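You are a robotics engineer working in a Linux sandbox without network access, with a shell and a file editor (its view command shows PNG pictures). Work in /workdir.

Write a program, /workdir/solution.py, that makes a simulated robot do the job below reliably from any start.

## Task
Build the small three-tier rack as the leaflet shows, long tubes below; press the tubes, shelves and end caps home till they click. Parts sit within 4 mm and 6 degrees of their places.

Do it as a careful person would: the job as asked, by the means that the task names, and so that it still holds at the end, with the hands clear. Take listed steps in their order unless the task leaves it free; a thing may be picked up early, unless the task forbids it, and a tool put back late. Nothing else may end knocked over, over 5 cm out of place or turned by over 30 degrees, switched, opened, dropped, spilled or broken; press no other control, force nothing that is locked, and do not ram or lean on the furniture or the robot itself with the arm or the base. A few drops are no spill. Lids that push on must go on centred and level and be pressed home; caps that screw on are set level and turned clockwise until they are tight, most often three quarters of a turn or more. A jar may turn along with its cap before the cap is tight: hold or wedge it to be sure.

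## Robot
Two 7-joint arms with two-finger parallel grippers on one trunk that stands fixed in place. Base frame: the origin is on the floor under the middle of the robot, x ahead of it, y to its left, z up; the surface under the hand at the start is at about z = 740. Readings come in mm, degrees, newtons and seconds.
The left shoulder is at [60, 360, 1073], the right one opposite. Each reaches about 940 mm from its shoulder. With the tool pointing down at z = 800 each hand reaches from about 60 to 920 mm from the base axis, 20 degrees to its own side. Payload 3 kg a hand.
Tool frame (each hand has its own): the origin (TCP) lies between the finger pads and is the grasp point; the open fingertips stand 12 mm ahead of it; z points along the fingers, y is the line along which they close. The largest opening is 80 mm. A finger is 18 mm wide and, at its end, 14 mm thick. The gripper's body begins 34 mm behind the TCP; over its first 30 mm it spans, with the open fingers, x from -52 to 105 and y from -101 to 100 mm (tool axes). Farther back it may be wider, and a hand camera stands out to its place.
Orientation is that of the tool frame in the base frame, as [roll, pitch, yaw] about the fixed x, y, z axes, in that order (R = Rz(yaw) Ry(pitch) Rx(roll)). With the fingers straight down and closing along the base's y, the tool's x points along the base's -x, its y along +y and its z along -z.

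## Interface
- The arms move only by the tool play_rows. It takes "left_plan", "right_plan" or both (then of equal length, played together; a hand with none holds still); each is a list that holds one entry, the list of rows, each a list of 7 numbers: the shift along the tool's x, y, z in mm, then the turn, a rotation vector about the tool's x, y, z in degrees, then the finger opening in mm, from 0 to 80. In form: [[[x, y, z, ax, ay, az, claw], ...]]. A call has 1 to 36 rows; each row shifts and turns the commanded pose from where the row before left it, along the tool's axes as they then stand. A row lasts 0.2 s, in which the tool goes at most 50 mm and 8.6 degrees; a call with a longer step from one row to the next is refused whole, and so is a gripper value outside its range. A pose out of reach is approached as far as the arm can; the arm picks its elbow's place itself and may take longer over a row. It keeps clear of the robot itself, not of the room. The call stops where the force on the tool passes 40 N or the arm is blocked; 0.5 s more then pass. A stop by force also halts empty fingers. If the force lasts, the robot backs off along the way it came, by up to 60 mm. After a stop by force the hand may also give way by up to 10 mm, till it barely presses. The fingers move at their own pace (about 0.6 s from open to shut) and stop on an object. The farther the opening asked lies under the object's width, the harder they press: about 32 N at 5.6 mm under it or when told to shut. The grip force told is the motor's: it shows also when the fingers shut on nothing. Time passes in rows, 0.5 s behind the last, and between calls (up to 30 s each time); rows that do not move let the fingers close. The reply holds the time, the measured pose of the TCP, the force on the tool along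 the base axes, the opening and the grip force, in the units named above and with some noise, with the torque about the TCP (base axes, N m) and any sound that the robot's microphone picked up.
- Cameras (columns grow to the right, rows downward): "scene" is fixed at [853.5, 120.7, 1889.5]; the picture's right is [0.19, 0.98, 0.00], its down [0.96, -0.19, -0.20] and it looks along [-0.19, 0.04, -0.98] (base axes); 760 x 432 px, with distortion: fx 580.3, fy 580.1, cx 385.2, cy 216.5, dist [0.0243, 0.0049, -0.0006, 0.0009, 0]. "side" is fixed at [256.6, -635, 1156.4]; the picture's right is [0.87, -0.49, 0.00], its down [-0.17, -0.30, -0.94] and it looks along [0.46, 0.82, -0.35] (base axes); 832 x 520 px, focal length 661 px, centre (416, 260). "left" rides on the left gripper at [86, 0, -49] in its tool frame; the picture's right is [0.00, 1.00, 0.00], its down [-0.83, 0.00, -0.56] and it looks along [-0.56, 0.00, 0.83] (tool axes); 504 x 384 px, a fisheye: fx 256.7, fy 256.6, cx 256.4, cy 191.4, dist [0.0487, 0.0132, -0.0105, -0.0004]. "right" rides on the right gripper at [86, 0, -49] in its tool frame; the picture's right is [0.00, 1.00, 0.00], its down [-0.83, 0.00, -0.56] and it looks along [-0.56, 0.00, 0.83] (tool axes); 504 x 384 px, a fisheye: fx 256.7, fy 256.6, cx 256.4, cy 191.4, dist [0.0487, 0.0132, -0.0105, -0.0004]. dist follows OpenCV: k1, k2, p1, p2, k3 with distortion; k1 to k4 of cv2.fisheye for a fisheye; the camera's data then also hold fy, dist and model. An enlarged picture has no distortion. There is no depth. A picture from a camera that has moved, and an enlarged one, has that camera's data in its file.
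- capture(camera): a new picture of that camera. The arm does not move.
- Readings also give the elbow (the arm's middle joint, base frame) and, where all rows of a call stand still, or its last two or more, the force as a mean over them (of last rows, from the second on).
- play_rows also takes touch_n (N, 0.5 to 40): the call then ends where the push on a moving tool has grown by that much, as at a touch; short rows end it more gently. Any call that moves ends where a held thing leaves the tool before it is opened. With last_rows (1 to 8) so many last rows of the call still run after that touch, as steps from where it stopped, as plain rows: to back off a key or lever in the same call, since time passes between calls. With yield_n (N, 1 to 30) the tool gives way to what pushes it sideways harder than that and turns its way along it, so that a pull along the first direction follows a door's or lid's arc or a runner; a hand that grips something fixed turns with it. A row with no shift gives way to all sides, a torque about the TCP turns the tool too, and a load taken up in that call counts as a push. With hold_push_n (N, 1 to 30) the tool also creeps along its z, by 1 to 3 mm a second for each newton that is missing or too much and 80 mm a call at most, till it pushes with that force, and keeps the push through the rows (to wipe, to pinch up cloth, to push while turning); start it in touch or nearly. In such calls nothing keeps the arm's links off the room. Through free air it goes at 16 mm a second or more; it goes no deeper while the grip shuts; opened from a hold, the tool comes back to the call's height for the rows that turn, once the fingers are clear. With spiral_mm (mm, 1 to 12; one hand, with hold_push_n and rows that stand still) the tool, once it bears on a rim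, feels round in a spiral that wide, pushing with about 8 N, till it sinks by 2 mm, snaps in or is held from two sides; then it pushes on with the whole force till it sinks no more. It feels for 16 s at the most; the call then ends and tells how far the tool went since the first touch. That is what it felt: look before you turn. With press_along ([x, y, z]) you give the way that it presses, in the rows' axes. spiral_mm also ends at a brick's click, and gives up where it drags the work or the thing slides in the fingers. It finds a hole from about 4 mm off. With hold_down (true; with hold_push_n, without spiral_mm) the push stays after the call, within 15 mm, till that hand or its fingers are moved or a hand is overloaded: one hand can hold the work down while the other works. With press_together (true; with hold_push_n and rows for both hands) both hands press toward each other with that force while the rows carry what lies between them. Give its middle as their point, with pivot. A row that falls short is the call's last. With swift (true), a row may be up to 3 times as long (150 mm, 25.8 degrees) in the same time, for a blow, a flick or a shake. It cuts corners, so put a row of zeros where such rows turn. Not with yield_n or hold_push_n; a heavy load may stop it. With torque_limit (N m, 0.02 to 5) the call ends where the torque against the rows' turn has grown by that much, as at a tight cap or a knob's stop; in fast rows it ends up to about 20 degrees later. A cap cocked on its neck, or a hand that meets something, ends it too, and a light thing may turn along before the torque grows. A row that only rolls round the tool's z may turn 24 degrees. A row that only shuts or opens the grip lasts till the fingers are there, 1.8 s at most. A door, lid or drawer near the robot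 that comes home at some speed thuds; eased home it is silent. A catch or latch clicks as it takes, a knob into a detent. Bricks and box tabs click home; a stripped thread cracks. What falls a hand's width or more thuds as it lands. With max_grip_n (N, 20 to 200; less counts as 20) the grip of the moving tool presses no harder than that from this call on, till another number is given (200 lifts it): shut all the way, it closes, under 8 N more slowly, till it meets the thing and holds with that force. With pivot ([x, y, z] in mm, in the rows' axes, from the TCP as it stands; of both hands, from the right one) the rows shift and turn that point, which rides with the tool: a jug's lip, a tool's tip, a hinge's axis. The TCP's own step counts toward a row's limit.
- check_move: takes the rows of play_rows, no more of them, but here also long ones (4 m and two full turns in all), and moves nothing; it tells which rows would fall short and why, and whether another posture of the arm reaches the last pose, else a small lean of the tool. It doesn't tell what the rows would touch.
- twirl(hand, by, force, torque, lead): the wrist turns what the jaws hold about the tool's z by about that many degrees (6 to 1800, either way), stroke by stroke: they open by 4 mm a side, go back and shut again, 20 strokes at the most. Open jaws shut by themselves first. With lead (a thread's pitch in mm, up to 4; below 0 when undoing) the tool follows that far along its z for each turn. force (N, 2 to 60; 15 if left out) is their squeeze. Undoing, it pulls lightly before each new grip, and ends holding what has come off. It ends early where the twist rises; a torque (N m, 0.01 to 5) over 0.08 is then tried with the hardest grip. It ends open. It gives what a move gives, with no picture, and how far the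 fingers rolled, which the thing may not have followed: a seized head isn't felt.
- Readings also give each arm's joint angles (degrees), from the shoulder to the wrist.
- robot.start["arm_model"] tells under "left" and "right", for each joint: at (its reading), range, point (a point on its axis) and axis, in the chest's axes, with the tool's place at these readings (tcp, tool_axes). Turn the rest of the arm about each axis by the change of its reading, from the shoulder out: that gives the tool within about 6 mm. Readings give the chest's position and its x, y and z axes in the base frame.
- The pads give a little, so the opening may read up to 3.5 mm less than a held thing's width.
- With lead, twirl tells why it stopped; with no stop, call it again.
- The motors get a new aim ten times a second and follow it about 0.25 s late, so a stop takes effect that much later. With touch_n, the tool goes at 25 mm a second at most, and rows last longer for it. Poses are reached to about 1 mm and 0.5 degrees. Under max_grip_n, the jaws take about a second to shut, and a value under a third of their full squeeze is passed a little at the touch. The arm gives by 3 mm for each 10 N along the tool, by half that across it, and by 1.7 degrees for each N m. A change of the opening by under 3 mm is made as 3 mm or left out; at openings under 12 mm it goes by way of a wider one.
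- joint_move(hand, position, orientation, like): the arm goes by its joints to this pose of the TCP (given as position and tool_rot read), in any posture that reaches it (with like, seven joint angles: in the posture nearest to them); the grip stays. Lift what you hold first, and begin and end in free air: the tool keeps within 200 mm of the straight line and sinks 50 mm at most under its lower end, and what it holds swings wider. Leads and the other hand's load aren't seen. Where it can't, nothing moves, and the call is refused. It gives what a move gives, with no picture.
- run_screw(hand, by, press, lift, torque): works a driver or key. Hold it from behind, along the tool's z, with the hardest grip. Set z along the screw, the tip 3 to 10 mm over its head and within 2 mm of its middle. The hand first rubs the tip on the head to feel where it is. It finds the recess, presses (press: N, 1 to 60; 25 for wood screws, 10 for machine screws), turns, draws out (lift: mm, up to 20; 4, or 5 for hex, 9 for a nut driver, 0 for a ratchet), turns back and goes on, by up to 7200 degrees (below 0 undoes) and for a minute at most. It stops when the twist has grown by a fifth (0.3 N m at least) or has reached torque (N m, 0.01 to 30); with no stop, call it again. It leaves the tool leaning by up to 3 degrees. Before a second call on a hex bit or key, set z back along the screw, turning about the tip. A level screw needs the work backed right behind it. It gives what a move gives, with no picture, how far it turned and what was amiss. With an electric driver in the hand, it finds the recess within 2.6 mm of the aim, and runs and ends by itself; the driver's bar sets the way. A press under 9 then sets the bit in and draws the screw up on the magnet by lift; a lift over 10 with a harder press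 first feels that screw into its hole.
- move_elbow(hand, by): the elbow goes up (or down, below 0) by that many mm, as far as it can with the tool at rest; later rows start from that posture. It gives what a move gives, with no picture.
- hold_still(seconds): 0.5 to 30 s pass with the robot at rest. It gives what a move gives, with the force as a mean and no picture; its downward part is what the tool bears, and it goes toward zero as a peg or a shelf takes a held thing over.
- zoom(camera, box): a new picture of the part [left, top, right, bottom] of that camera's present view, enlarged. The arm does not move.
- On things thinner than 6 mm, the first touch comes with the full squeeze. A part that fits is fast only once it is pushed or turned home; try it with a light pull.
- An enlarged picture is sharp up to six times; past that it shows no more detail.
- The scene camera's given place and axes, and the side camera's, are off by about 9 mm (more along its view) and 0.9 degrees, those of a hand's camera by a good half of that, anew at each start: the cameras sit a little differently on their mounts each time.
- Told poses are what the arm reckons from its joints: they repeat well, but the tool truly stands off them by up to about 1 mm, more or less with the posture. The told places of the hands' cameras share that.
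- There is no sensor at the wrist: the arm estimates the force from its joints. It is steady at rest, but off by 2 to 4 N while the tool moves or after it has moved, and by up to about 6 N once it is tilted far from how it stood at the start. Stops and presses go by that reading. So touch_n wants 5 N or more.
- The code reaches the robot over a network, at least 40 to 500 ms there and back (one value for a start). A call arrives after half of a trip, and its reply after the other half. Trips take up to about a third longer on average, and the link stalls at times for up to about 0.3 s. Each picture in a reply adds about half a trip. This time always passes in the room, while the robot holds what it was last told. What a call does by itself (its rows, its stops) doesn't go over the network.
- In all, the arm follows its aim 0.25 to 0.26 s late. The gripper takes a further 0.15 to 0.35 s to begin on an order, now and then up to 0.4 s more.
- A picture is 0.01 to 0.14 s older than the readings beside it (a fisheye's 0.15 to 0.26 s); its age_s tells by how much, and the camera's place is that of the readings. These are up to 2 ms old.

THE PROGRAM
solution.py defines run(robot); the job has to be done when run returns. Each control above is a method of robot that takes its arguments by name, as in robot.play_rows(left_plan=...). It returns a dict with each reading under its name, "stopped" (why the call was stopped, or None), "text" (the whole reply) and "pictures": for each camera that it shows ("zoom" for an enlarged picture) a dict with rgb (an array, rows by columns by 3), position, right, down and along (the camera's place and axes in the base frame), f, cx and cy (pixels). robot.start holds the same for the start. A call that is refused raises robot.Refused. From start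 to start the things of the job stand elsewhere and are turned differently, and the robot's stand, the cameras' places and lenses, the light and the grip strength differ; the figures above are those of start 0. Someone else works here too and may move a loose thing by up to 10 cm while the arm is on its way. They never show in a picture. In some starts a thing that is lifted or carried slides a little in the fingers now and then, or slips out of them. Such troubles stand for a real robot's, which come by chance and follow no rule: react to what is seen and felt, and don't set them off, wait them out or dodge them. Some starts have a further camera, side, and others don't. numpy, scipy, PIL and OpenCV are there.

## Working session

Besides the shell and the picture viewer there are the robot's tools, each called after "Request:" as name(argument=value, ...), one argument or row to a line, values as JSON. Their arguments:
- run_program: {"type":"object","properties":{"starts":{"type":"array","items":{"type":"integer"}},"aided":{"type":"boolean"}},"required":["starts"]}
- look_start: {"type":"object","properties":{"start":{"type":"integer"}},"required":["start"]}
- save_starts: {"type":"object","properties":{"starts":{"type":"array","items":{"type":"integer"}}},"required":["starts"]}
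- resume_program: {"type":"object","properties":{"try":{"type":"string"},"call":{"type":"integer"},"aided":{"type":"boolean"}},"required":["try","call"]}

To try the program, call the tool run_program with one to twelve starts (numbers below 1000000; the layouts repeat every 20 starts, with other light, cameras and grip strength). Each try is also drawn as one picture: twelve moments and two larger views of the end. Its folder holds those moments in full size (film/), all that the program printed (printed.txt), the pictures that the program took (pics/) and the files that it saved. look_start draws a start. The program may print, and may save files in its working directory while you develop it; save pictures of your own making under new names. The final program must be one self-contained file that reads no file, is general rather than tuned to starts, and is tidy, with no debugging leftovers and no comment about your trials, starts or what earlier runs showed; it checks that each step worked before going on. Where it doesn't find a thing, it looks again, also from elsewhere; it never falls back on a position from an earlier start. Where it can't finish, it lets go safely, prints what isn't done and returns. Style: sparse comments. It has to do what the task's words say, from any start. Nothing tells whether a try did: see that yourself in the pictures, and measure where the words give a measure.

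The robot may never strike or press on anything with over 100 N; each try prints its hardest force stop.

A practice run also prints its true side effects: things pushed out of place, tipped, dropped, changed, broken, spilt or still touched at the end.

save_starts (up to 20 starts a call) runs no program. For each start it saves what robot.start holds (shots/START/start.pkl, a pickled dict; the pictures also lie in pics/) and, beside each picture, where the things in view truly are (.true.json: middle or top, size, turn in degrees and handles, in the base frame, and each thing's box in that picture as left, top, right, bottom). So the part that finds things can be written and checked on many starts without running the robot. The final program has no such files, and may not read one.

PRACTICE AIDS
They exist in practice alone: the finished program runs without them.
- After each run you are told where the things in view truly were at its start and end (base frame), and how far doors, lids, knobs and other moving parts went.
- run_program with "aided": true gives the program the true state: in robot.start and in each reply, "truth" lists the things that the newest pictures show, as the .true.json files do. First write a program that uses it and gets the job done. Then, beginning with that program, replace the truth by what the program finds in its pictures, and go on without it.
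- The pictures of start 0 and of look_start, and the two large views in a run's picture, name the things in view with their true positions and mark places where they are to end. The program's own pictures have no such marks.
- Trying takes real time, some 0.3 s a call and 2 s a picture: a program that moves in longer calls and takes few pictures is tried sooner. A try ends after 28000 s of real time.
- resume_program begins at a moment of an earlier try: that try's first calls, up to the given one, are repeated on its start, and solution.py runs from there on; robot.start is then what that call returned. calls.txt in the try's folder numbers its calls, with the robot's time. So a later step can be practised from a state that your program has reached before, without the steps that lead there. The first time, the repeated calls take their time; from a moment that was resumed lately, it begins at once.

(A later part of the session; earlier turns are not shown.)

Request:
run_program(
  starts=[108,109,110,111,112,113,114,115],
  aided=true,
)

```text
start 108: the program ran to its end; ended at 2365 s after 1088 calls; force stops 2, the hardest at 40 N; side effects: none; picture: runs/035_start108/film.png
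truly, at the start (base frame, mm): black rack shelf middle [760.0, 138.0, 759.0], turned -97.0 degrees; stiff side panel middle [504.0, -229.0, 766.0], turned -13.0 degrees; stiff side panel middle [633.0, -305.0, 766.0], turned 109.0 degrees; stiff side panel middle [682.0, -61.0, 766.0], turned 179.0 degrees; stiff side panel middle [518.0, -84.0, 766.0], turned -176.0 degrees; long rack tube middle [835.0, -92.0, 807.0], turned -82.0 degrees; long rack tube middle [842.0, -140.0, 807.0], turned -82.0 degrees; long rack tube middle [848.0, -187.0, 807.0], turned -82.0 degrees; long rack tube middle [855.0, -235.0, 807.0], turned -82.0 degrees; blue rack shelf middle [763.0, 460.0, 759.0], turned -112.0 degrees; short rack tube middle [788.0, -99.0, 790.0], turned -82.0 degrees; short rack tube middle [794.0, -146.0, 790.0], turned -82.0 degrees; short rack tube middle [801.0, -194.0, 790.0], turned -82.0 degrees; short rack tube middle [807.0, -241.0, 790.0], turned -82.0 degrees; red rack shelf middle [543.0, 474.0, 759.0], turned -86.0 degrees; end cap middle [545.0, 311.0, 750.0], turned 164.0 degrees
truly, at the end (base frame, mm): black rack shelf middle [565.0, -50.0, 759.0], turned -92.0 degrees; stiff side panel middle [562.0, -155.0, 804.0], turned -92.0 degrees; stiff side panel middle [568.0, 56.0, 804.0], turned 88.0 degrees; stiff side panel middle [562.0, -155.0, 939.0], turned -91.0 degrees; stiff side panel middle [568.0, 55.0, 939.0], turned 89.0 degrees; long rack tube middle [511.0, -154.0, 827.0], turned -71.0 degrees; long rack tube middle [614.0, -157.0, 827.0], turned -112.0 degrees; long rack tube middle [516.0, 56.0, 827.0], turned -82.0 degrees; long rack tube middle [620.0, 53.0, 827.0], turned -90.0 degrees; blue rack shelf middle [565.0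, -50.0, 894.0], turned -91.0 degrees; short rack tube middle [511.0, -154.0, 944.0], turned -82.0 degrees; short rack tube middle [615.0, -156.0, 944.0], turned -122.0 degrees; short rack tube middle [516.0, 56.0, 944.0], turned -91.0 degrees; short rack tube middle [620.0, 53.0, 944.0], turned -108.0 degrees; red rack shelf middle [565.0, -50.0, 994.0], turned -91.0 degrees; end cap middle [511.0, -154.0, 1018.0], turned 90.0 degrees
Trouble: the side panel left the fingers
Trouble: the side panel left the fingers
Trouble: no side panel that can be placed
Trouble: the fingers missed the rack
Trouble: the red shelf left the fingers
Trouble: the fingers met something over the red shelf
Trouble: the end cap left the fingers
Not found yet: tube block
Trouble: the end cap left the fingers
Not found yet: tube block
Trouble: the end cap left the fingers
Not found yet: tube block
Trouble: the end cap isn't where it was
Not found yet: tube block
The rack is built.

start 109: the program ran to its end; ended at 3846 s after 1719 calls; force stops 0; side effects: sr panel2 on the floor; picture: runs/035_start109/film.png
truly, at the start (base frame, mm): black rack shelf middle [718.0, 189.0, 759.0], turned 59.0 degrees; stiff side panel middle [667.0, -140.0, 766.0], turned 179.0 degrees; stiff side panel middle [527.0, -12.0, 766.0], turned -84.0 degrees; stiff side panel middle [530.0, -222.0, 766.0], turned -76.0 degrees; stiff side panel middle [556.0, -141.0, 766.0], turned -116.0 degrees; long rack tube middle [832.0, -36.0, 807.0], turned -113.0 degrees; long rack tube middle [814.0, -80.0, 807.0], turned -113.0 degrees; long rack tube middle [795.0, -124.0, 807.0], turned -113.0 degrees; long rack tube middle [777.0, -169.0, 807.0], turned -113.0 degrees; blue rack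 shelf middle [886.0, 531.0, 759.0], turned 179.0 degrees; short rack tube middle [788.0, -17.0, 790.0], turned -113.0 degrees; short rack tube middle [770.0, -62.0, 790.0], turned -113.0 degrees; short rack tube middle [751.0, -106.0, 790.0], turned -113.0 degrees; short rack tube middle [732.0, -150.0, 790.0], turned -113.0 degrees; red rack shelf middle [541.0, 520.0, 759.0], turned 85.0 degrees; end cap middle [707.0, 408.0, 750.0], turned -3.0 degrees
truly, at the end (base frame, mm): black rack shelf middle [554.0, 89.0, 759.0], turned 93.0 degrees; stiff side panel middle [638.0, 61.0, 761.0], turned -180.0 degrees; stiff side panel middle [548.0, 194.0, 804.0], turned -86.0 degrees; stiff side panel middle [501.0, -622.0, 12.0], turned 34.0 degrees; stiff side panel middle [560.0, -17.0, 804.0], turned -87.0 degrees; long rack tube middle [508.0, -19.0, 827.0], turned -96.0 degrees; long rack tube middle [612.0, -13.0, 827.0], turned -107.0 degrees; long rack tube middle [496.0, 191.0, 827.0], turned -76.0 degrees; long rack tube middle [600.0, 197.0, 827.0], turned -98.0 degrees; blue rack shelf middle [554.0, 89.0, 894.0], turned 93.0 degrees; short rack tube middle [612.0, -13.0, 944.0], turned -108.0 degrees; short rack tube middle [601.0, -76.0, 785.0], turned -112.0 degrees; short rack tube middle [600.0, 197.0, 944.0], turned -127.0 degrees; short rack tube middle [496.0, 191.0, 944.0], turned -76.0 degrees; red rack shelf middle [541.0, 520.0, 759.0], turned 85.0 degrees; end cap middle [707.0, 408.0, 750.0], turned -3.0 degrees
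Trouble: the side panel left the fingers
Not found yet: side panel
Trouble: the side panel left the fingers
Not found yet: side panel
Not found yet: side panel
Not found yet: side panel
Trouble: the short tube left the fingers
Not found yet: short tube, side panel
Not found yet: short tube, side panel
Not found yet: short tube, side panel
Trouble: no short tube that can be placed
Not found yet: short tube, side panel
Not found yet: short tube, side panel
Not found yet: short tube, side panel
Trouble: the rack left the fingers
Not found yet: short tube, side panel
Not found yet: short tube, side panel
Not found yet: short tube, side panel
Not found yet: short tube, side panel
Not found yet: short tube, side panel
Not found yet: short tube, side panel
Trouble: no short tube that can be placed
Not found yet: short tube, side panel
Not found yet: short tube, side panel
Not found yet: short tube, side panel
Trouble: no short tube that can be placed
Not found yet: short tube, side panel
Not found yet: short tube, side panel
Not found yet: short tube, side panel
Trouble: no short tube that can be placed
Not found yet: short tube, side panel
Not found yet: short tube, side panel
Not found yet: short tube, side panel
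Trouble: no short tube that can be placed
Not found yet: short tube, side panel
Not found yet: short tube, side panel
Not found yet: short tube, side panel
Trouble: no short tube that can be placed
Stopped: too many troubles. Not fitted: short tube, side panel, side panel, red shelf, end cap, end cap, end cap, end cap

start 110: the program ran to its end; ended at 1465 s after 693 calls; force stops 0; side effects: none; picture: runs/035_start110/film.png
truly, at the start (base frame, mm): black rack shelf middle [703.0, 199.0, 759.0], turned 102.0 degrees; stiff side panel middle [523.0, -32.0, 766.0], turned -108.0 degrees; stiff side panel middle [591.0, -99.0, 766.0], turned -94.0 degrees; stiff side panel middle [530.0, 37.0, 766.0], turned 77.0 degrees; stiff side panel middle [530.0, -157.0, 766.0], turned 94.0 degrees; long rack tube middle [783.0, -48.0, 807.0], turned -103.0 degrees; long rack tube middle [773.0, -95.0, 807.0], turned -103.0 degrees; long rack tube middle [762.0, -142.0, 807.0], turned -103.0 degrees; long rack tube middle [751.0, -188.0, 807.0], turned -103.0 degrees; blue rack shelf middle [770.0, 510.0, 759.0], turned -94.0 degrees; short rack tube middle [736.0, -37.0, 790.0], turned -103.0 degrees; short rack tube middle [726.0, -84.0, 790.0], turned -103.0 degrees; short rack tube middle [715.0, -131.0, 790.0], turned -103.0 degrees; short rack tube middle [704.0, -178.0, 790.0], turned -103.0 degrees; red rack shelf middle [545.0, 500.0, 759.0], turned -97.0 degrees; end cap middle [580.0, 218.0, 750.0], turned -136.0 degrees
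truly, at the end (base frame, mm): black rack shelf middle [542.0, 79.0, 759.0], turned -90.0 degrees; stiff side panel middle [542.0, -25.0, 804.0], turned -90.0 degrees; stiff side panel middle [543.0, 185.0, 939.0], turned -90.0 degrees; stiff side panel middle [542.0, 184.0, 804.0], turned -90.0 degrees; stiff side panel middle [542.0, -25.0, 939.0], turned -90.0 degrees; long rack tube middle [490.0, -26.0, 827.0], turned -89.0 degrees; long rack tube middle [594.0, -26.0, 827.0], turned -110.0 degrees; long rack tube middle [594.0, 184.0, 827.0], turned -91.0 degrees; long rack tube middle [490.0, 184.0, 827.0], turned -79.0 degrees; blue rack shelf middle [542.0, 79.0, 894.0], turned -90.0 degrees; short rack tube middle [594.0, 184.0, 944.0], turned -70.0 degrees; short rack tube middle [490.0, 184.0, 944.0], turned -90.0 degrees; short rack tube middle [594.0, -26.0, 944.0], turned -139.0 degrees; short rack tube middle [490.0, -26.0, 944.0], turned -90.0 degrees; red rack shelf middle [542.0, 79.0, 994.0], turned -90.0 degrees; end cap middle [594.0, 184.0, 1018.0], turned -155.0 degrees
Trouble: the side panel left the fingers
Not found yet: side panel
Not found yet: side panel
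Not found yet: side panel
Trouble: the side panel left the fingers
The rack is built.

start 111: the program ran to its end; ended at 1539 s after 665 calls; force stops 0; side effects: none; picture: runs/035_start111/film.png
truly, at the start (base frame, mm): black rack shelf middle [610.0, 182.0, 759.0], turned -90.0 degrees; stiff side panel middle [728.0, 117.0, 766.0], turned 23.0 degrees; stiff side panel middle [746.0, -53.0, 766.0], turned -13.0 degrees; stiff side panel middle [434.0, -167.0, 766.0], turned 55.0 degrees; stiff side panel middle [434.0, -52.0, 766.0], turned 79.0 degrees; long rack tube middle [590.0, -61.0, 807.0], turned -92.0 degrees; long rack tube middle [588.0, -109.0, 807.0], turned -92.0 degrees; long rack tube middle [586.0, -157.0, 807.0], turned -92.0 degrees; long rack tube middle [584.0, -205.0, 807.0], turned -92.0 degrees; blue rack shelf middle [696.0, 442.0, 759.0], turned -82.0 degrees; short rack tube middle [542.0, -59.0, 790.0], turned -92.0 degrees; short rack tube middle [540.0, -107.0, 790.0], turned -92.0 degrees; short rack tube middle [538.0, -155.0, 790.0], turned -92.0 degrees; short rack tube middle [536.0, -203.0, 790.0], turned -92.0 degrees; red rack shelf middle [535.0, 475.0, 759.0], turned 94.0 degrees; end cap middle [440.0, 259.0, 750.0], turned -54.0 degrees
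truly, at the end (base frame, mm): black rack shelf middle [540.0, 164.0, 759.0], turned -90.0 degrees; stiff side panel middle [540.0, 269.0, 804.0], turned 90.0 degrees; stiff side panel middle [540.0, 58.0, 804.0], turned -90.0 degrees; stiff side panel middle [541.0, 58.0, 939.0], turned 91.0 degrees; stiff side panel middle [540.0, 269.0, 939.0], turned 90.0 degrees; long rack tube middle [592.0, 269.0, 827.0], turned -50.0 degrees; long rack tube middle [488.0, 269.0, 827.0], turned -39.0 degrees; long rack tube middle [593.0, 59.0, 827.0], turned -101.0 degrees; long rack tube middle [489.0, 59.0, 827.0], turned -58.0 degrees; blue rack shelf middle [540.0, 164.0, 894.0], turned -90.0 degrees; short rack tube middle [592.0, 269.0, 944.0], turned -38.0 degrees; short rack tube middle [488.0, 268.0, 944.0], turned -20.0 degrees; short rack tube middle [593.0, 59.0, 944.0], turned -101.0 degrees; short rack tube middle [489.0, 58.0, 944.0], turned -60.0 degrees; red rack shelf middle [540.0, 164.0, 994.0], turned 91.0 degrees; end cap middle [591.0, 269.0, 1018.0], turned -76.0 degrees
Trouble: the end cap left the fingers
Trouble: the end cap left the fingers
Trouble: the end cap isn't where it was
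The rack is built.

start 112: the program ran to its end; ended at 1607 s after 731 calls; force stops 0; side effects: none; picture: runs/035_start112/film.png
truly, at the start (base frame, mm): black rack shelf middle [627.0, 321.0, 759.0], turned 92.0 degrees; stiff side panel middle [674.0, -145.0, 766.0], turned 94.0 degrees; stiff side panel middle [442.0, -122.0, 766.0], turned -80.0 degrees; stiff side panel middle [582.0, -49.0, 766.0], turned 21.0 degrees; stiff side panel middle [594.0, 121.0, 766.0], turned -175.0 degrees; long rack tube middle [754.0, 116.0, 807.0], turned -93.0 degrees; long rack tube middle [751.0, 68.0, 807.0], turned -93.0 degrees; long rack tube middle [749.0, 21.0, 807.0], turned -93.0 degrees; long rack tube middle [747.0, -27.0, 807.0], turned -93.0 degrees; blue rack shelf middle [684.0, 610.0, 759.0], turned -107.0 degrees; short rack tube middle [706.0, 119.0, 790.0], turned -93.0 degrees; short rack tube middle [704.0, 71.0, 790.0], turned -93.0 degrees; short rack tube middle [701.0, 23.0, 790.0], turned -93.0 degrees; short rack tube middle [699.0, -25.0, 790.0], turned -93.0 degrees; red rack shelf middle [475.0, 579.0, 759.0], turned -103.0 degrees; end cap middle [432.0, 414.0, 750.0], turned -169.0 degrees
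truly, at the end (base frame, mm): black rack shelf middle [498.0, -30.0, 759.0], turned 103.0 degrees; stiff side panel middle [521.0, -132.0, 804.0], turned 103.0 degrees; stiff side panel middle [440.0, 623.0, 772.0], turned -94.0 degrees; stiff side panel middle [474.0, 72.0, 804.0], turned 103.0 degrees; stiff side panel middle [474.0, 72.0, 939.0], turned -77.0 degrees; long rack tube middle [524.0, 84.0, 827.0], turned -158.0 degrees; long rack tube middle [423.0, 60.0, 827.0], turned -168.0 degrees; long rack tube middle [471.0, -144.0, 827.0], turned -67.0 degrees; long rack tube middle [572.0, -121.0, 827.0], turned -97.0 degrees; blue rack shelf middle [498.0, -30.0, 894.0], turned 103.0 degrees; short rack tube middle [423.0, 60.0, 944.0], turned -87.0 degrees; short rack tube middle [524.0, 84.0, 944.0], turned -55.0 degrees; short rack tube middle [471.0, -144.0, 944.0], turned -116.0 degrees; short rack tube middle [572.0, -121.0, 944.0], turned -108.0 degrees; red rack shelf middle [475.0, 579.0, 759.0], turned -103.0 degrees; end cap middle [432.0, 414.0, 750.0], turned -169.0 degrees
Trouble: the side panel left the fingers
Trouble: the side panel left the fingers
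Trouble: no side panel that can be placed
Trouble: no side panel that can be placed
Trouble: no side panel that can be placed
Trouble: no side panel that can be placed
Trouble: no side panel that can be placed
Trouble: no side panel that can be placed
Stopped: too many troubles. Not fitted: side panel, red shelf, end cap, end cap, end cap, end cap

start 113: the program ran to its end; ended at 4706 s after 2303 calls; force stops 1, the hardest at 40 N; side effects: none; picture: runs/035_start113/film.png
truly, at the start (base frame, mm): black rack shelf middle [666.0, 203.0, 759.0], turned -100.0 degrees; stiff side panel middle [519.0, 10.0, 766.0], turned 179.0 degrees; stiff side panel middle [420.0, -131.0, 766.0], turned 153.0 degrees; stiff side panel middle [533.0, -93.0, 766.0], turned 85.0 degrees; stiff side panel middle [431.0, -280.0, 766.0], turned 65.0 degrees; long rack tube middle [707.0, -82.0, 807.0], turned -88.0 degrees; long rack tube middle [709.0, -130.0, 807.0], turned -88.0 degrees; long rack tube middle [711.0, -178.0, 807.0], turned -88.0 degrees; long rack tube middle [712.0, -226.0, 807.0], turned -88.0 degrees; blue rack shelf middle [735.0, 476.0, 759.0], turned 161.0 degrees; short rack tube middle [659.0, -84.0, 790.0], turned -88.0 degrees; short rack tube middle [661.0, -132.0, 790.0], turned -88.0 degrees; short rack tube middle [663.0, -180.0, 790.0], turned -88.0 degrees; short rack tube middle [664.0, -228.0, 790.0], turned -88.0 degrees; red rack shelf middle [456.0, 476.0, 759.0], turned -102.0 degrees; end cap middle [532.0, 171.0, 750.0], turned -34.0 degrees
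truly, at the end (base frame, mm): black rack shelf middle [507.0, 56.0, 759.0], turned -150.0 degrees; stiff side panel middle [634.0, 379.0, 766.0], turned -105.0 degrees; stiff side panel middle [508.0, 307.0, 766.0], turned -75.0 degrees; stiff side panel middle [532.0, -93.0, 766.0], turned 84.0 degrees; stiff side panel middle [431.0, -280.0, 766.0], turned 65.0 degrees; long rack tube middle [571.0, 154.0, 827.0], turned -70.0 degrees; long rack tube middle [723.0, 253.0, 745.0], turned 96.0 degrees; long rack tube middle [710.0, -177.0, 807.0], turned -88.0 degrees; long rack tube middle [712.0, -225.0, 807.0], turned -88.0 degrees; blue rack shelf middle [735.0, 476.0, 759.0], turned 161.0 degrees; short rack tube middle [659.0, -83.0, 790.0], turned -77.0 degrees; short rack tube middle [661.0, -131.0, 790.0], turned -88.0 degrees; short rack tube middle [662.0, -179.0, 790.0], turned -88.0 degrees; short rack tube middle [664.0, -227.0, 790.0], turned -88.0 degrees; red rack shelf middle [456.0, 476.0, 759.0], turned -102.0 degrees; end cap middle [545.0, -233.0, 750.0], turned -74.0 degrees
Trouble: the end cap left the fingers
Not found yet: end cap
Trouble: the end cap isn't where it was set down
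Trouble: the end cap isn't where it was
Trouble: the end cap isn't where it was set down
Trouble: the end cap isn't where it was
Trouble: the end cap isn't where it was
Trouble: the end cap isn't where it was
Trouble: the end cap isn't where it was
Trouble: the long tube left the fingers
Trouble: the end cap isn't where it was set down
Trouble: the end cap isn't where it was set down
Trouble: the end cap isn't where it was set down
Trouble: the end cap isn't where it was set down
Trouble: the end cap isn't where it was set down
Trouble: the long tube isn't where it was set down
Trouble: the long tube isn't where it was set down
Trouble: the long tube isn't where it was set down
Trouble: the left arm was stopped: stopped in row 1 (left hand): the force on the tool passed its limit at 40 N (the readings are from after the stop); the commanded pose is now the measured one
Trouble: the long tube isn't where it was set down
Trouble: the long tube isn't where it was set down
Stopped: too many moves. Not fitted: long tube, long tube, long tube, side panel, side panel, blue shelf, short tube, short tube, short tube, short tube, side panel, side panel, red shelf, end cap, end cap, end cap, end cap

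start 114: the program ran to its end; ended at 530 s after 227 calls; force stops 0; side effects: none; picture: runs/035_start114/film.png
truly, at the start (base frame, mm): black rack shelf middle [690.0, 272.0, 759.0], turned 87.0 degrees; stiff side panel middle [428.0, 31.0, 766.0], turned -31.0 degrees; stiff side panel middle [583.0, -6.0, 766.0], turned -153.0 degrees; stiff side panel middle [479.0, -139.0, 766.0], turned 86.0 degrees; stiff side panel middle [499.0, -219.0, 766.0], turned -118.0 degrees; long rack tube middle [750.0, 45.0, 807.0], turned -93.0 degrees; long rack tube middle [748.0, -3.0, 807.0], turned -93.0 degrees; long rack tube middle [746.0, -51.0, 807.0], turned -93.0 degrees; long rack tube middle [744.0, -99.0, 807.0], turned -93.0 degrees; blue rack shelf middle [652.0, 539.0, 759.0], turned -72.0 degrees; short rack tube middle [702.0, 47.0, 790.0], turned -93.0 degrees; short rack tube middle [700.0, -1.0, 790.0], turned -93.0 degrees; short rack tube middle [698.0, -49.0, 790.0], turned -93.0 degrees; short rack tube middle [696.0, -97.0, 790.0], turned -93.0 degrees; red rack shelf middle [453.0, 509.0, 759.0], turned -96.0 degrees; end cap middle [362.0, 300.0, 750.0], turned 141.0 degrees
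truly, at the end (base frame, mm): black rack shelf middle [690.0, 272.0, 759.0], turned 87.0 degrees; stiff side panel middle [707.0, -233.0, 766.0], turned -75.0 degrees; stiff side panel middle [583.0, -6.0, 766.0], turned -153.0 degrees; stiff side panel middle [486.0, 96.0, 749.0], turned 87.0 degrees; stiff side panel middle [512.0, -263.0, 749.0], turned -166.0 degrees; long rack tube middle [750.0, 45.0, 807.0], turned -93.0 degrees; long rack tube middle [748.0, -3.0, 807.0], turned -93.0 degrees; long rack tube middle [746.0, -51.0, 807.0], turned -93.0 degrees; long rack tube middle [744.0, -99.0, 807.0], turned -93.0 degrees; blue rack shelf middle [652.0, 539.0, 759.0], turned -72.0 degrees; short rack tube middle [702.0, 47.0, 790.0], turned -93.0 degrees; short rack tube middle [700.0, -1.0, 790.0], turned -93.0 degrees; short rack tube middle [698.0, -49.0, 790.0], turned -93.0 degrees; short rack tube middle [696.0, -97.0, 790.0], turned -93.0 degrees; red rack shelf middle [453.0, 509.0, 759.0], turned -96.0 degrees; end cap middle [362.0, 300.0, 750.0], turned 141.0 degrees
Trouble: the side panel left the fingers
Trouble: the side panel left the fingers
Trouble: no black shelf that can be placed
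Trouble: no black shelf that can be placed
Trouble: no black shelf that can be placed
Stopped: too many troubles. Not fitted: long tube, long tube, long tube, long tube, side panel, side panel, blue shelf, short tube, short tube, short tube, short tube, side panel, side panel, red shelf, end cap, end cap, end cap, end cap

start 115: the program ran to its end; ended at 1647 s after 783 calls; force stops 0; side effects: none; picture: runs/035_start115/film.png
truly, at the start (base frame, mm): black rack shelf middle [526.0, 177.0, 759.0], turned 100.0 degrees; stiff side panel middle [329.0, -155.0, 766.0], turned -180.0 degrees; stiff side panel middle [407.0, -20.0, 766.0], turned 126.0 degrees; stiff side panel middle [448.0, -144.0, 766.0], turned 114.0 degrees; stiff side panel middle [511.0, -23.0, 766.0], turned -6.0 degrees; long rack tube middle [709.0, -143.0, 807.0], turned -111.0 degrees; long rack tube middle [692.0, -188.0, 807.0], turned -111.0 degrees; long rack tube middle [675.0, -233.0, 807.0], turned -111.0 degrees; long rack tube middle [658.0, -278.0, 807.0], turned -111.0 degrees; blue rack shelf middle [724.0, 464.0, 759.0], turned 89.0 degrees; short rack tube middle [665.0, -126.0, 790.0], turned -111.0 degrees; short rack tube middle [647.0, -171.0, 790.0], turned -111.0 degrees; short rack tube middle [630.0, -216.0, 790.0], turned -111.0 degrees; short rack tube middle [613.0, -260.0, 790.0], turned -111.0 degrees; red rack shelf middle [428.0, 462.0, 759.0], turned -92.0 degrees; end cap middle [394.0, 270.0, 750.0], turned -19.0 degrees
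truly, at the end (base frame, mm): 
Trouble: the end cap left the fingers
Trouble: the side panel left the fingers
Trouble: no side panel that can be placed
Trouble: the red shelf isn't where it was
The rack is built.
```

```bash
cd /workdir; ls; wc -l src/*.py; cat /tmp/first.txt | tail -40; cat dev/ev.sh; cat dev/lg.sh
```

```text
data
dev
pics
runs
shots
solution.py
src
start0
v
   267 src/a_geom.py
   249 src/b_view.py
   214 src/c_map.py
   156 src/d_arm.py
   516 src/e_plan.py
   530 src/f_job.py
   118 src/z_dev.py
  2050 total
029_start64 20 20 []
029_start65 20 20 []
029_start66 20 20 []
029_start67 20 20 []
029_start69 20 20 []
029_start70 20 20 []
029_start71 20 20 []
029_start72 20 20 []
029_start74 20 20 []
029_start75 20 20 []
030_start60 20 20 []
030_start65 20 20 []
030_start71 20 20 []
030_start74 20 20 []
031_start80 20 20 []
031_start81 20 20 []
031_start82 20 20 []
031_start83 20 20 []
031_start84 20 20 []
031_start85 20 20 []
031_start86 20 20 []
031_start87 20 20 []
032_start88 20 20 []
032_start89 20 20 []
032_start90 20 20 []
032_start91 20 20 []
032_start92 20 20 []
032_start93 20 20 []
032_start94 20 20 []
032_start95 20 20 []
032_start96 20 20 []
032_start97 20 20 []
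33_start100 20 20 []
33_start101 20 20 []
33_start102 20 20 []
33_start103 20 20 []
33_start104 20 20 []
33_start105 20 20 []
33_start106 20 20 []
33_start107 20 20 []
#!/bin/bash
# ev.sh run [from-time] [lines]
grep -E 'TROUBLE|DROP|INSPECT|PICK|gripped|seen|SHIFT|CRASH|MEM|stopped|thud|DONE' /workdir/runs/$1/log.txt | awk -F'[][|]' -v t=${2:-0} '$2>=t' | sed -E 's/\|[0-9]+\]/]/; s/ +/ /g; s/\(the readings.*//; s/; the comm.*//' | cut -c1-190 | head -${3:-60}
#!/bin/bash
# lg.sh run pattern before after
grep -vE 'large|panel \[|\] cap \[|tubes|mount|straight' /workdir/runs/$1/log.txt | grep -E -B${3:-8} -A${4:-1} "${2:-TROUBLE}" | cut -c1-${5:-210}
```

```bash
cd /workdir; cat src/a_geom.py src/b_view.py
```

```text
"""Builds the three-tier rack with both arms, guided by the hand cameras.

Lengths are in mm, angles in degrees. Poses are 4x4 matrices; a part's origin is the middle of its foot.
"""
from collections import Counter
from dataclasses import dataclass, replace
from itertools import chain, product

import cv2
import numpy as np
from numpy.linalg import inv, norm
from scipy.optimize import least_squares, linear_sum_assignment
from scipy.spatial import KDTree
from scipy.spatial.transform import Rotation


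class Trouble(Exception):
    """A step went wrong; it may work after a fresh look."""


class Slipped(Trouble):
    """The load left the fingers."""


# ---------------------------------------------------------------- geometry

def rot(vector):
    return Rotation.from_rotvec(vector, degrees=True).as_matrix()


def rotvec(R):
    return Rotation.from_matrix(R).as_rotvec(degrees=True)


def frame(position=(0, 0, 0), R=np.eye(3)):
    T = np.eye(4)
    T[:3, :3], T[:3, 3] = R, position
    return T


def flat(x, y, z, yaw=0.0):
    c, s = np.cos(np.radians(yaw)), np.sin(np.radians(yaw))
    return np.array([[c, -s, 0, x], [s, c, 0, y], [0, 0, 1, z], [0, 0, 0, 1]])


def raised(T, dz):
    return flat(0, 0, dz) @ T


def twist(six):
    return frame(six[:3], rot(six[3:]))


def untwist(T):
    return np.r_[T[:3, 3], rotvec(T[:3, :3])]


def apply(T, points):
    return np.asarray(points, float) @ T[:3, :3].T + T[:3, 3]


def apply_each(poses, points):
    return np.asarray(points, float) @ poses[:, :3, :3].transpose(0, 2, 1) + poses[:, None, :3, 3]


def unit(v):
    return v / np.maximum(norm(v, axis=-1, keepdims=True), 1e-9)


def wrap(angle, period=360):
    return (angle + period / 2) % period - period / 2


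def yaw_of(T):
    return np.degrees(np.arctan2(-T[..., 0, 1], T[..., 1, 1]))


def lean_of(T):
    return np.degrees(np.arccos(np.clip(T[2, 2], -1, 1)))


def down(position, yaw=0.0, tilt=0.0):
    """Tool pose with the fingers down. At yaw 0 the camera is on the robot's side; tilt lowers the camera."""
    c, s = np.cos(np.radians(tilt)), np.sin(np.radians(tilt))
    return flat(*position, yaw) @ frame(R=[[-c, 0, s], [0, 1, 0], [-s, 0, -c]])


class Round:
    """A cylinder or cone along z. Rims 0 and 1 are its foot and its top."""

    def __init__(self, height, radius, top_radius=None, rims=(0, 1), bore=None):
        self.height, self.r0, self.r1 = height, radius, top_radius or radius
        self.rings = [((0, self.r0), (height, self.r1))[k] for k in rims] + ([(height, bore)] if bore else [])

    def edges(self, eye, step):
        points, tangents = [np.zeros((0, 3))], [np.zeros((0, 3))]
        for z, r in self.rings:
            a = np.linspace(0, 2 * np.pi, int(3 * np.pi * r / step) + 6, endpoint=False)
            points.append(np.c_[r * np.cos(a), r * np.sin(a), a * 0 + z])
            tangents.append(np.c_[-np.sin(a), np.cos(a), a * 0])
        grazing = (self.r0 + (self.r1 - self.r0) * eye[2] / self.height) / max(norm(eye[:2]), 1e-6)
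        if abs(grazing) < 1:
            n = int(self.height / step) + 1
            for a in np.arctan2(eye[1], eye[0]) + np.arccos(grazing) * np.array([-1, 1]):
                out = np.array([np.cos(a), np.sin(a), 0])
                side = (self.r1 - self.r0) * out + [0, 0, self.height]
                points.append(self.r0 * out + (np.arange(n)[:, None] + 0.5) / n * side)
                tangents.append(np.tile(unit(side), (n, 1)))
        return np.vstack(points), np.vstack(tangents)

    def hides(self, points, eye, grow):
        ray = eye - points
        dz = np.where(abs(ray[:, 2]) < 1e-9, 1e-9, ray[:, 2])
        a, b = (-grow - points[:, 2]) / dz, (self.height + grow - points[:, 2]) / dz
        lo, hi = np.maximum(np.minimum(a, b), 0), np.minimum(np.maximum(a, b), 1)
        nearest = -(points[:, :2] * ray[:, :2]).sum(1) / np.maximum((ray[:, :2] ** 2).sum(1), 1e-9)
        hit = np.zeros(len(points), bool)
        for t in (lo, hi, np.clip(nearest, lo, hi)):
            q = points + t[:, None] * ray
            hit |= np.hypot(q[:, 0], q[:, 1]) < self.r0 + (self.r1 - self.r0) * q[:, 2] / self.height + grow
        return hit & (lo < hi)


class Box:
    """A box; only its edges along the given axes are looked for in pictures."""

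    def __init__(self, lo, hi, axes=(0, 1, 2)):
        self.lo, self.hi, self.axes = np.minimum(lo, hi) * 1.0, np.maximum(lo, hi) * 1.0, axes

    def corners(self):
        return np.array(list(product(*zip(self.lo, self.hi))))

    def edges(self, eye, step):
        points, tangents = [np.zeros((0, 3))], [np.zeros((0, 3))]
        for k, a, b in product(self.axes, (self.lo, self.hi), (self.lo, self.hi)):
            n = int((self.hi[k] - self.lo[k]) / step / 2) + 1
            line = np.zeros((n, 3))
            line[:, k] = self.lo[k] + (np.arange(n) + 0.5) / n * (self.hi[k] - self.lo[k])
            line[:, k - 1], line[:, k - 2] = a[k - 1], b[k - 2]
            points.append(line)
            tangents.append(np.tile(np.eye(3)[k], (n, 1)))
        return np.vstack(points), np.vstack(tangents)

    def hides(self, points, eye, grow):
        ray = np.where(abs(eye - points) < 1e-9, 1e-9, eye - points)
        a, b = (self.lo - grow - points) / ray, (self.hi + grow - points) / ray
        return np.maximum(np.minimum(a, b).max(1), 0) < np.minimum(np.maximum(a, b).min(1), 1)

    def distance(self, points):
        beyond = np.maximum(self.lo - points, points - self.hi)
        return norm(np.maximum(beyond, 0), axis=-1) + np.minimum(beyond.max(-1), 0)

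    def surface(self, step=14):
        axes = [np.linspace(a, b, int(np.ceil((b - a) / step)) + 1) for a, b in zip(self.lo, self.hi)]
        points = np.stack(np.meshgrid(*axes), -1).reshape(-1, 3)
        return points[self.distance(points) > -1e-6]


def placed(model, T):
    """A model is a list of (solid, pose)."""
    return [(solid, T @ pose) for solid, pose in model]


def hidden(model, points, eye, grow):
    hit = np.zeros(len(points), bool)
    for solid, pose in model:
        back = inv(pose)
        hit |= solid.hides(apply(back, points), apply(back, eye), grow)
    return hit


# ---------------------------------------------------------------- the parts

HERE, UP = np.eye(4), np.array([0.0, 0.0, 1.0])
TABLE = 740.0
SOCKETS = [(105 * i, 52 * j) for i in (-1, 1) for j in (-1, 1)]
SOCKET_HEIGHT, SOCKET_DEPTH, CLOTH_HEIGHT, CAP_DEPTH = 38, 14, 24, 5
HOLES = [(48 * i - 72, 24 * j) for j in (-1, 1) for i in range(4)]
HOLE_FLOOR = 5


@dataclass(eq=False)
class Kind:
    name: str
    model: list
    size: tuple
    dark: bool = False

    def __post_init__(self):
        x, y, self.height = self.size
        self.box = Box((-x / 2, -y / 2, 0), (x / 2, y / 2, self.height))
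        self.surface = self.box.surface()


def shelf_kind(name):
    along_x = rot([0, 90, 0])
    model = [(Round(SOCKET_HEIGHT, 9, bore=6.5), flat(x, y, 0)) for x, y in SOCKETS]
    model += [(Box((-82.8, -52, CLOTH_HEIGHT - 1), (82.8, 52, CLOTH_HEIGHT), axes=(1,)), HERE)]
    for s in (-1, 1):
        model += [(Box((-4, -52, 7), (4, 52, 31.5), axes=()), flat(105 * s, 0, 0)),
                  (Round(210, 4, rims=()), frame((-105, 52 * s, 19), along_x)),
                  (Round(165.6, 4.8, rims=()), frame((-82.8, 52 * s, 19), along_x))]
    return Kind(name, model, (228, 122, SOCKET_HEIGHT))


def tube_kind(name, length):
    model = [(Round(length - 2, 5, rims=(0,)), flat(0, 0, 1)), (Round(1, 5, 4, rims=(1,)), flat(0, 0, length - 1))]
    return Kind(name, model, (10, 10, length))


BLACK, BLUE, RED = (shelf_kind(colour + " shelf") for colour in ("black", "blue", "red"))
LONG, SHORT = tube_kind("long tube", 125), tube_kind("short tube", 90)
PANEL = Kind("side panel", [(Round(52, 9, bore=7), flat(0, 52 * s, 0)) for s in (-1, 1)]
             + [(Box((-1.5, -44, 0), (1.5, 44, 52), axes=(1,)), HERE)], (18, 122, 52), dark=True)
CAP = Kind("end cap", [(Round(15, 12), HERE), (Round(5, 12, 7.2, rims=(1,)), flat(0, 0, 15))], (24, 24, 20), dark=True)
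BLOCK = Kind("tube block", [(Box((-100, -46, 0), (100, 46, 26)), HERE)], (200, 92, 26))
SHELVES, TUBES, ROUND, SMALL = (BLACK, BLUE, RED), (LONG, SHORT), (LONG, SHORT, CAP), (LONG, SHORT, CAP, PANEL)


def resting(kind, lean):
    """The pose of a part that rests over the origin with its top leaning toward x."""
    if not lean:
        return HERE
    T = frame(R=rot([0, lean, 0])) @ flat(0, 0, -kind.height / 2)
    return raised(T, -min(apply(pose, solid.edges(UP, 1)[0])[:, 2].min() for solid, pose in placed(kind.model, T)))


@dataclass(eq=False)
class Part:
    kind: Kind
    T: np.ndarray

    @property
    def xy(self):
        return apply(self.T, UP * self.kind.height / 2)[:2]

    @property
    def lean(self):
        return round(lean_of(self.T))

    @property
    def stand(self):
        """The level pose under a part that rests."""
        return self.T @ inv(resting(self.kind, self.lean))

    @property
    def model(self):
        return placed(self.kind.model, self.T)

    @property
    def surface(self):
        return apply(self.T, self.kind.surface)

    def at_rest(self, floor):
        """The part as it is likely to stand or lie once let go; all but a cap look the same upside down."""
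        axis = self.T[:3, 2] * (1 if self.kind is CAP or self.T[2, 2] > 0 else -1)
        if axis[2] > 0.7:
            return Part(self.kind, flat(*self.xy, floor, yaw_of(self.T)))
        return Part(self.kind, flat(*self.xy, floor, np.degrees(np.arctan2(axis[1], axis[0]))) @ resting(self.kind, 90))

    def near(self, other, distance):
        return self.kind is other.kind and norm(self.xy - other.xy) < distance


def models(parts):
    return [solid for part in parts for solid in part.model]


# ---------------------------------------------------------------- fitting models to pictures

def finger_boxes(opening):
    half = opening / 2
    return [box for s in (-1, 1) for box in (Box((-10, s * half, -12), (10, s * (half + 15), 12)),
                                             Box((-12, s * (half + 2), -36), (12, s * (half + 28), -10)))]


def camera_pose(picture):
    axes = np.c_[picture["right"], picture["down"], picture["along"]]
    return frame(picture["position"], Rotation.from_matrix(axes).as_matrix())


def project(picture, camera, points):
    p = (np.asarray(points, float) - camera[:3, 3]) @ camera[:3, :3]
    if picture.get("model") == "fisheye":
        r = np.maximum(np.hypot(p[..., 0], p[..., 1]), 1e-9)
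        angle = np.arctan2(r, p[..., 2])
        gain = angle * np.polyval([*picture["dist"][::-1], 1], np.minimum(angle, 1.35) ** 2) / r
    else:
        gain = 1 / np.maximum(p[..., 2], 1e-6)
    return np.stack([picture["cx"] + picture["f"] * p[..., 0] * gain,
                     picture["cy"] + picture.get("fy", picture["f"]) * p[..., 1] * gain], -1)


def remounted(camera, tool, error):
    """The camera pose with its mounting error (shift and turn in the tool's axes) taken in."""
    axes = tool[:3, :3]
    return frame(camera[:3, 3] + axes @ error[:3], rot(axes @ error[3:]) @ camera[:3, :3])


def sample(image, uv):
    uv = uv.astype(np.float32)
    return cv2.remap(image, uv[..., 0], uv[..., 1], cv2.INTER_LINEAR, borderMode=cv2.BORDER_REPLICATE)


class View:
    """A picture from a hand camera. `error` is that hand's own array, so later calibration reaches old views."""

    def __init__(self, picture, tool, opening, error):
        self.picture, self.tool, self.error, self.hand = picture, tool, error, id(error)
        self.told = camera_pose(picture)
        self.image = cv2.GaussianBlur(picture["rgb"].astype(np.float32), (0, 0), 0.9)
        self.fingers = [(box, tool) for box in finger_boxes(opening)]

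    @property
    def camera(self):
        return remounted(self.told, self.tool, self.error)

    @property
    def eye(self):
        return self.camera[:3, 3]

    def project(self, points):
        return project(self.picture, self.camera, points)

    def scale(self, points):
        """Pixels per mm."""
        return self.picture["f"] / norm(points - self.eye, axis=-1)

    def inside(self, uv):
        return ((uv > 3) & (uv < np.array(self.image.shape[1::-1]) - 4)).all(-1)

    def sees(self, points):
        """Whether the points lie in the picture, away from the gripper."""
        ray = (points - self.eye) @ self.tool[:3, :3]
        return self.inside(self.project(points)) & (-ray[..., 0] < 1.19 * ray[..., 2])

    def outline(self, model, T, blockers=(), silhouette=False, across=(0, 0, 0)):
        """Visible edge points and their tangents in the model's frame, but for the edges that run along `across`.

        The tangents of a silhouette all run the same way round.
        """
        back, eye = inv(T), self.eye
        points, tangents = [], []
        for solid, pose in model:
            p, t = solid.edges(apply(inv(pose) @ back, eye), 2.0)
            points.append(apply(pose, p))
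            tangents.append(t @ pose[:3, :3].T)
        points, tangents = np.vstack(points), np.vstack(tangents)
        keep = self.inside(self.project(apply(T, points))) & (abs(tangents @ across) < 0.9)
        points, tangents, own_eye = points[keep], tangents[keep], apply(back, eye)
        keep = ~hidden(model, points, own_eye, -0.12)
        keep &= ~hidden([*self.fingers, *blockers], apply(T, points), eye, 1.5)
        if silhouette:
            aside = unit(np.cross(points - own_eye, tangents))
            covered = [hidden(model, own_eye + 3 * (points + s * aside - own_eye), own_eye, 0) for s in (-1, 1)]
            keep &= ~(covered[0] & covered[1])
            tangents[covered[0]] *= -1
        return points[keep], tangents[keep]

    def normals(self, points, tangents):
        uv = self.project(points)
        return uv, unit(self.project(points + 0.2 * tangents) - uv)[:, ::-1] * [1, -1]

    def edges_near(self, T, points, tangents, reach, dark=False):
        """For each model point the likeliest picture edge within `reach` pixels: place, normal and weight."""
        uv, normal = self.normals(apply(T, points), tangents @ T[:3, :3].T)
        offsets = np.arange(-reach - 1, reach + 1.01, 0.5)
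        across = uv[:, None] + offsets[:, None] * normal[:, None]
        along = (normal[:, ::-1] * [1, -1])[:, None]
        profile = sum(sample(self.image, across + k * along) for k in (-1.2, 0, 1.2)) / 3
        change = profile[:, 2:] - profile[:, :-2]
        slope = norm(change, axis=2) * (change.sum(2) > 0 if dark else 1)
        a, b, c, offsets = slope[:, :-2], slope[:, 1:-1], slope[:, 2:], offsets[2:-2]
        merit = np.where((b >= a) & (b > c), b / (b + 8) * np.exp(-0.5 * (offsets / reach) ** 2), 0)
        best = np.arange(len(uv)), merit.argmax(1)
        a, b, c, found = a[best], b[best], c[best], merit[best] > 0
        offset = found * (offsets[best[1]] + 0.25 * (a - c) / np.minimum(a - 2 * b + c, -1e-6))
        return uv + offset[:, None] * normal, normal, found * b ** 2 / (b ** 2 + 16)


def steps(span, step):
    return step * np.arange(-(span // step), span // step + 1)


def search(view, model, poses, shifts, step, count=1, **outline):
    """The few distinct shifted poses whose outlines lie best on the picture's edges, blurred to suit the step."""
    T = poses[len(poses) // 2]
    points, tangents = view.outline(model, T, **outline)
    if len(points) < 8:
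        return [T]
    some = slice(None, None, len(points) // 200 + 1)
    points, tangents = points[some], tangents[some]
    image = cv2.GaussianBlur(view.image, (0, 0), max(0.4 * step * view.scale(apply(T, points)).mean(), 0.3))
    slopes = np.dstack([cv2.Sobel(image, -1, 1, 0), cv2.Sobel(image, -1, 0, 1)]) / 8
    scores = np.zeros((len(shifts), len(poses)))
    for k, pose in enumerate(poses):
        normal = view.normals(apply(pose, points), tangents @ pose[:3, :3].T)[1].astype(np.float32)
        uv = view.project(apply(pose, points + shifts[:, None]))
        both = sample(slopes, uv)
        slope = norm(both[..., :3] * normal[:, :1] + both[..., 3:] * normal[:, 1:], axis=2) * view.inside(uv)
        scores[:, k] = (slope / (slope + 5)).mean(1)
    best = []
    for _ in range(count):
        shift, k = np.unravel_index(scores.argmax(), scores.shape)
        best.append(poses[k] @ frame(shifts[shift]))
        scores[norm(shifts - shifts[shift], axis=1) < 3.1 * step] = 0
    return best


def slide(view, model, T, span, step, turns=(0,), count=1, **outline):
    shifts = np.array(list(product(steps(span, step), steps(span, step), [0])))
    return search(view, model, [T @ flat(0, 0, 0, turn) for turn in turns], shifts, step, count, **outline)


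def fit(views, model, prior, sigma, reaches=(6, 4, 3, 2, 2), start=None, **outline):
    """Refines a pose against picture edges. Returns it with the share of the outline that was matched."""
    x = np.zeros(6) if start is None else untwist(inv(prior) @ start)
    stiffness = np.array(sigma, float) ** -2
    for reach in reaches:
        T, matches, scales = prior @ twist(x), [], []
        for view in views:
            points, tangents = view.outline(model, T, **outline)
            if len(points) >= 8:
                edges = view.edges_near(T, points, tangents, reach, dark=outline.get("silhouette"))
                matches.append((view.picture, view.camera, points, *edges))
                scales.append(view.scale(apply(T, points)))
        if not matches:
            return T, 0.0
        weights = np.concatenate([match[-1] for match in matches])

        def misses(x):
            T = prior @ twist(x)
            return np.concatenate([((project(picture, camera, apply(T, points)) - uv) * normal).sum(1)
                                   for picture, camera, points, uv, normal, _ in matches])

        miss = misses(x)
        J = np.array([(misses(x + 1e-3 * e) - miss) / 1e-3 for e in np.eye(6)]).T
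        for _ in range(3):
            w = weights / (1 + (miss / max(reach / 4, 0.4)) ** 2) / 4
            x = x - np.linalg.solve(J.T @ (J * w[:, None]) + np.diag(stiffness), J.T @ (w * miss) + stiffness * x)
            miss = misses(x)
    return prior @ twist(x), float((weights * (abs(miss) < np.maximum(0.8, 0.3 * np.concatenate(scales)))).mean())


def likeliest(fits):
    return max(fits, key=lambda found: found[1], default=(None, 0))


def level(T):
    return flat(*T[:3, 3], yaw_of(T))


def locate(views, model, T, span, turn=0.0, count=1, **outline):
    """Finds an upright thing near T."""
    step = max(span / 6, 1.0)
    sigma = (3, 3, 0.3, 0.02, 0.02, 2 if turn else 0.01)
    guesses = [T] + slide(views[0], model, T, span, step, steps(turn, step), count, **outline)
    T, quality = likeliest(fit(views, model, guess, sigma, **outline) for guess in guesses)
    return level(T), quality


def locate_part(views, part, span, turn, **outline):
    """Finds a part near its pose, resting as it does. Returns its pose and how well it is seen."""
    rest, stand = resting(part.kind, part.lean), part.stand
    turn *= part.kind not in ROUND or part.lean % 180 != 0
    T, quality = locate(views, placed(part.kind.model, rest), stand, span, turn, silhouette=part.kind.dark, **outline)
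    return flat(*T[:2, 3], stand[2, 3], yaw_of(T)) @ rest, quality


def agreement(views, part, blockers):
    """How well the pictures show a part, each taken on its own."""
    return np.mean([fit([view], part.kind.model, part.T, (0.7, 0.7, 0.7, 0.02, 0.02, 0.5), (4, 3, 2),
                        blockers=blockers, silhouette=part.kind.dark)[1] for view in views])


def solve_mounting(sightings, model, T, error):
    """Fits a camera's mounting error and the pose of the thing that it saw from several sides."""
    spread = np.array([5, 5, 5, 0.5, 0.5, 0.5, 12, 12, 1.5, 0.05, 0.05, 3])

    def misses(x):
        pose = T @ twist(x[6:])
        return np.concatenate(
            [((project(view.picture, remounted(view.told, view.tool, x[:6]), apply(pose, points)) - uv) * normal).sum(1)
             * np.sqrt(weight) for view, points, uv, normal, weight in sightings] + [3 * x / spread])

    x = least_squares(misses, np.r_[error, np.zeros(6)], loss="soft_l1").x
    return x[:6], level(T @ twist(x[6:]))


def tube_slides(view, kind, T):
    """How far a held tube may have slid down: its side is smooth, so the first sharp edge along it is near its top."""
    slides = np.arange(32, -8, -0.25)
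    middle = apply(T, UP * (kind.height - slides[:, None]))
    uv = view.project(middle + steps(1.5, 0.5)[:, None, None] * view.tool[:3, 1])
    slope = norm(np.diff(sample(view.image, uv).mean(0), axis=0), axis=1) / norm(np.diff(uv[0], axis=0), axis=1)
    first = slides[np.argmax(np.r_[slope, np.inf] > 10)]
    return np.arange(first - 6, first + 3, 0.7) if first > 6 else [0]


def find_held(view, kind, taken, knocked):
    """The pose of a part in the fingers, in the tool's frame. Since it was taken it may have slid down or swung."""
    tool, up, tube = view.tool, taken[:3, 2], kind in TUBES
    model = placed(kind.model, taken)
    slides = tube_slides(view, kind, tool @ taken) if tube else np.arange(-4, 22, 0.7)
    shifts = np.array([[x, y, 0] - dz * up for x in steps(0 if tube else 3, 1) for y in steps(1, 1) for dz in slides])
    swings = [steps(1.2, 0.4)] + [steps(12, 0.4) if tube else steps(20, 2)] * (knocked or not tube)
    guesses = [search(view, model, [tool @ frame(R=rot([0, a, 0])) for a in angles], shifts, 0.7, across=up * tube)[0]
               for angles in swings]
    found = []
    for guess in guesses + [tool] * int(min(slides) < 3):
        T, quality = fit([view], model, guess, (1.2, 0.7, 0.7 if tube else 2, 0.7, 2, 0.5), (5, 4, 3, 2, 2))
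        quality = (quality + fit([view], model, T, [0.01] * 6, (2,), across=up * tube)[1]) / 2
        moved = untwist(inv(tool) @ T)
        found.append((quality - 0.15 * ramp(norm(moved[:3]), 2, 6) - 0.03 * min(abs(moved[4]), 6), quality, T))
    _, quality, T = max(found, key=lambda f: f[0])
    return inv(tool) @ T @ taken, quality
```

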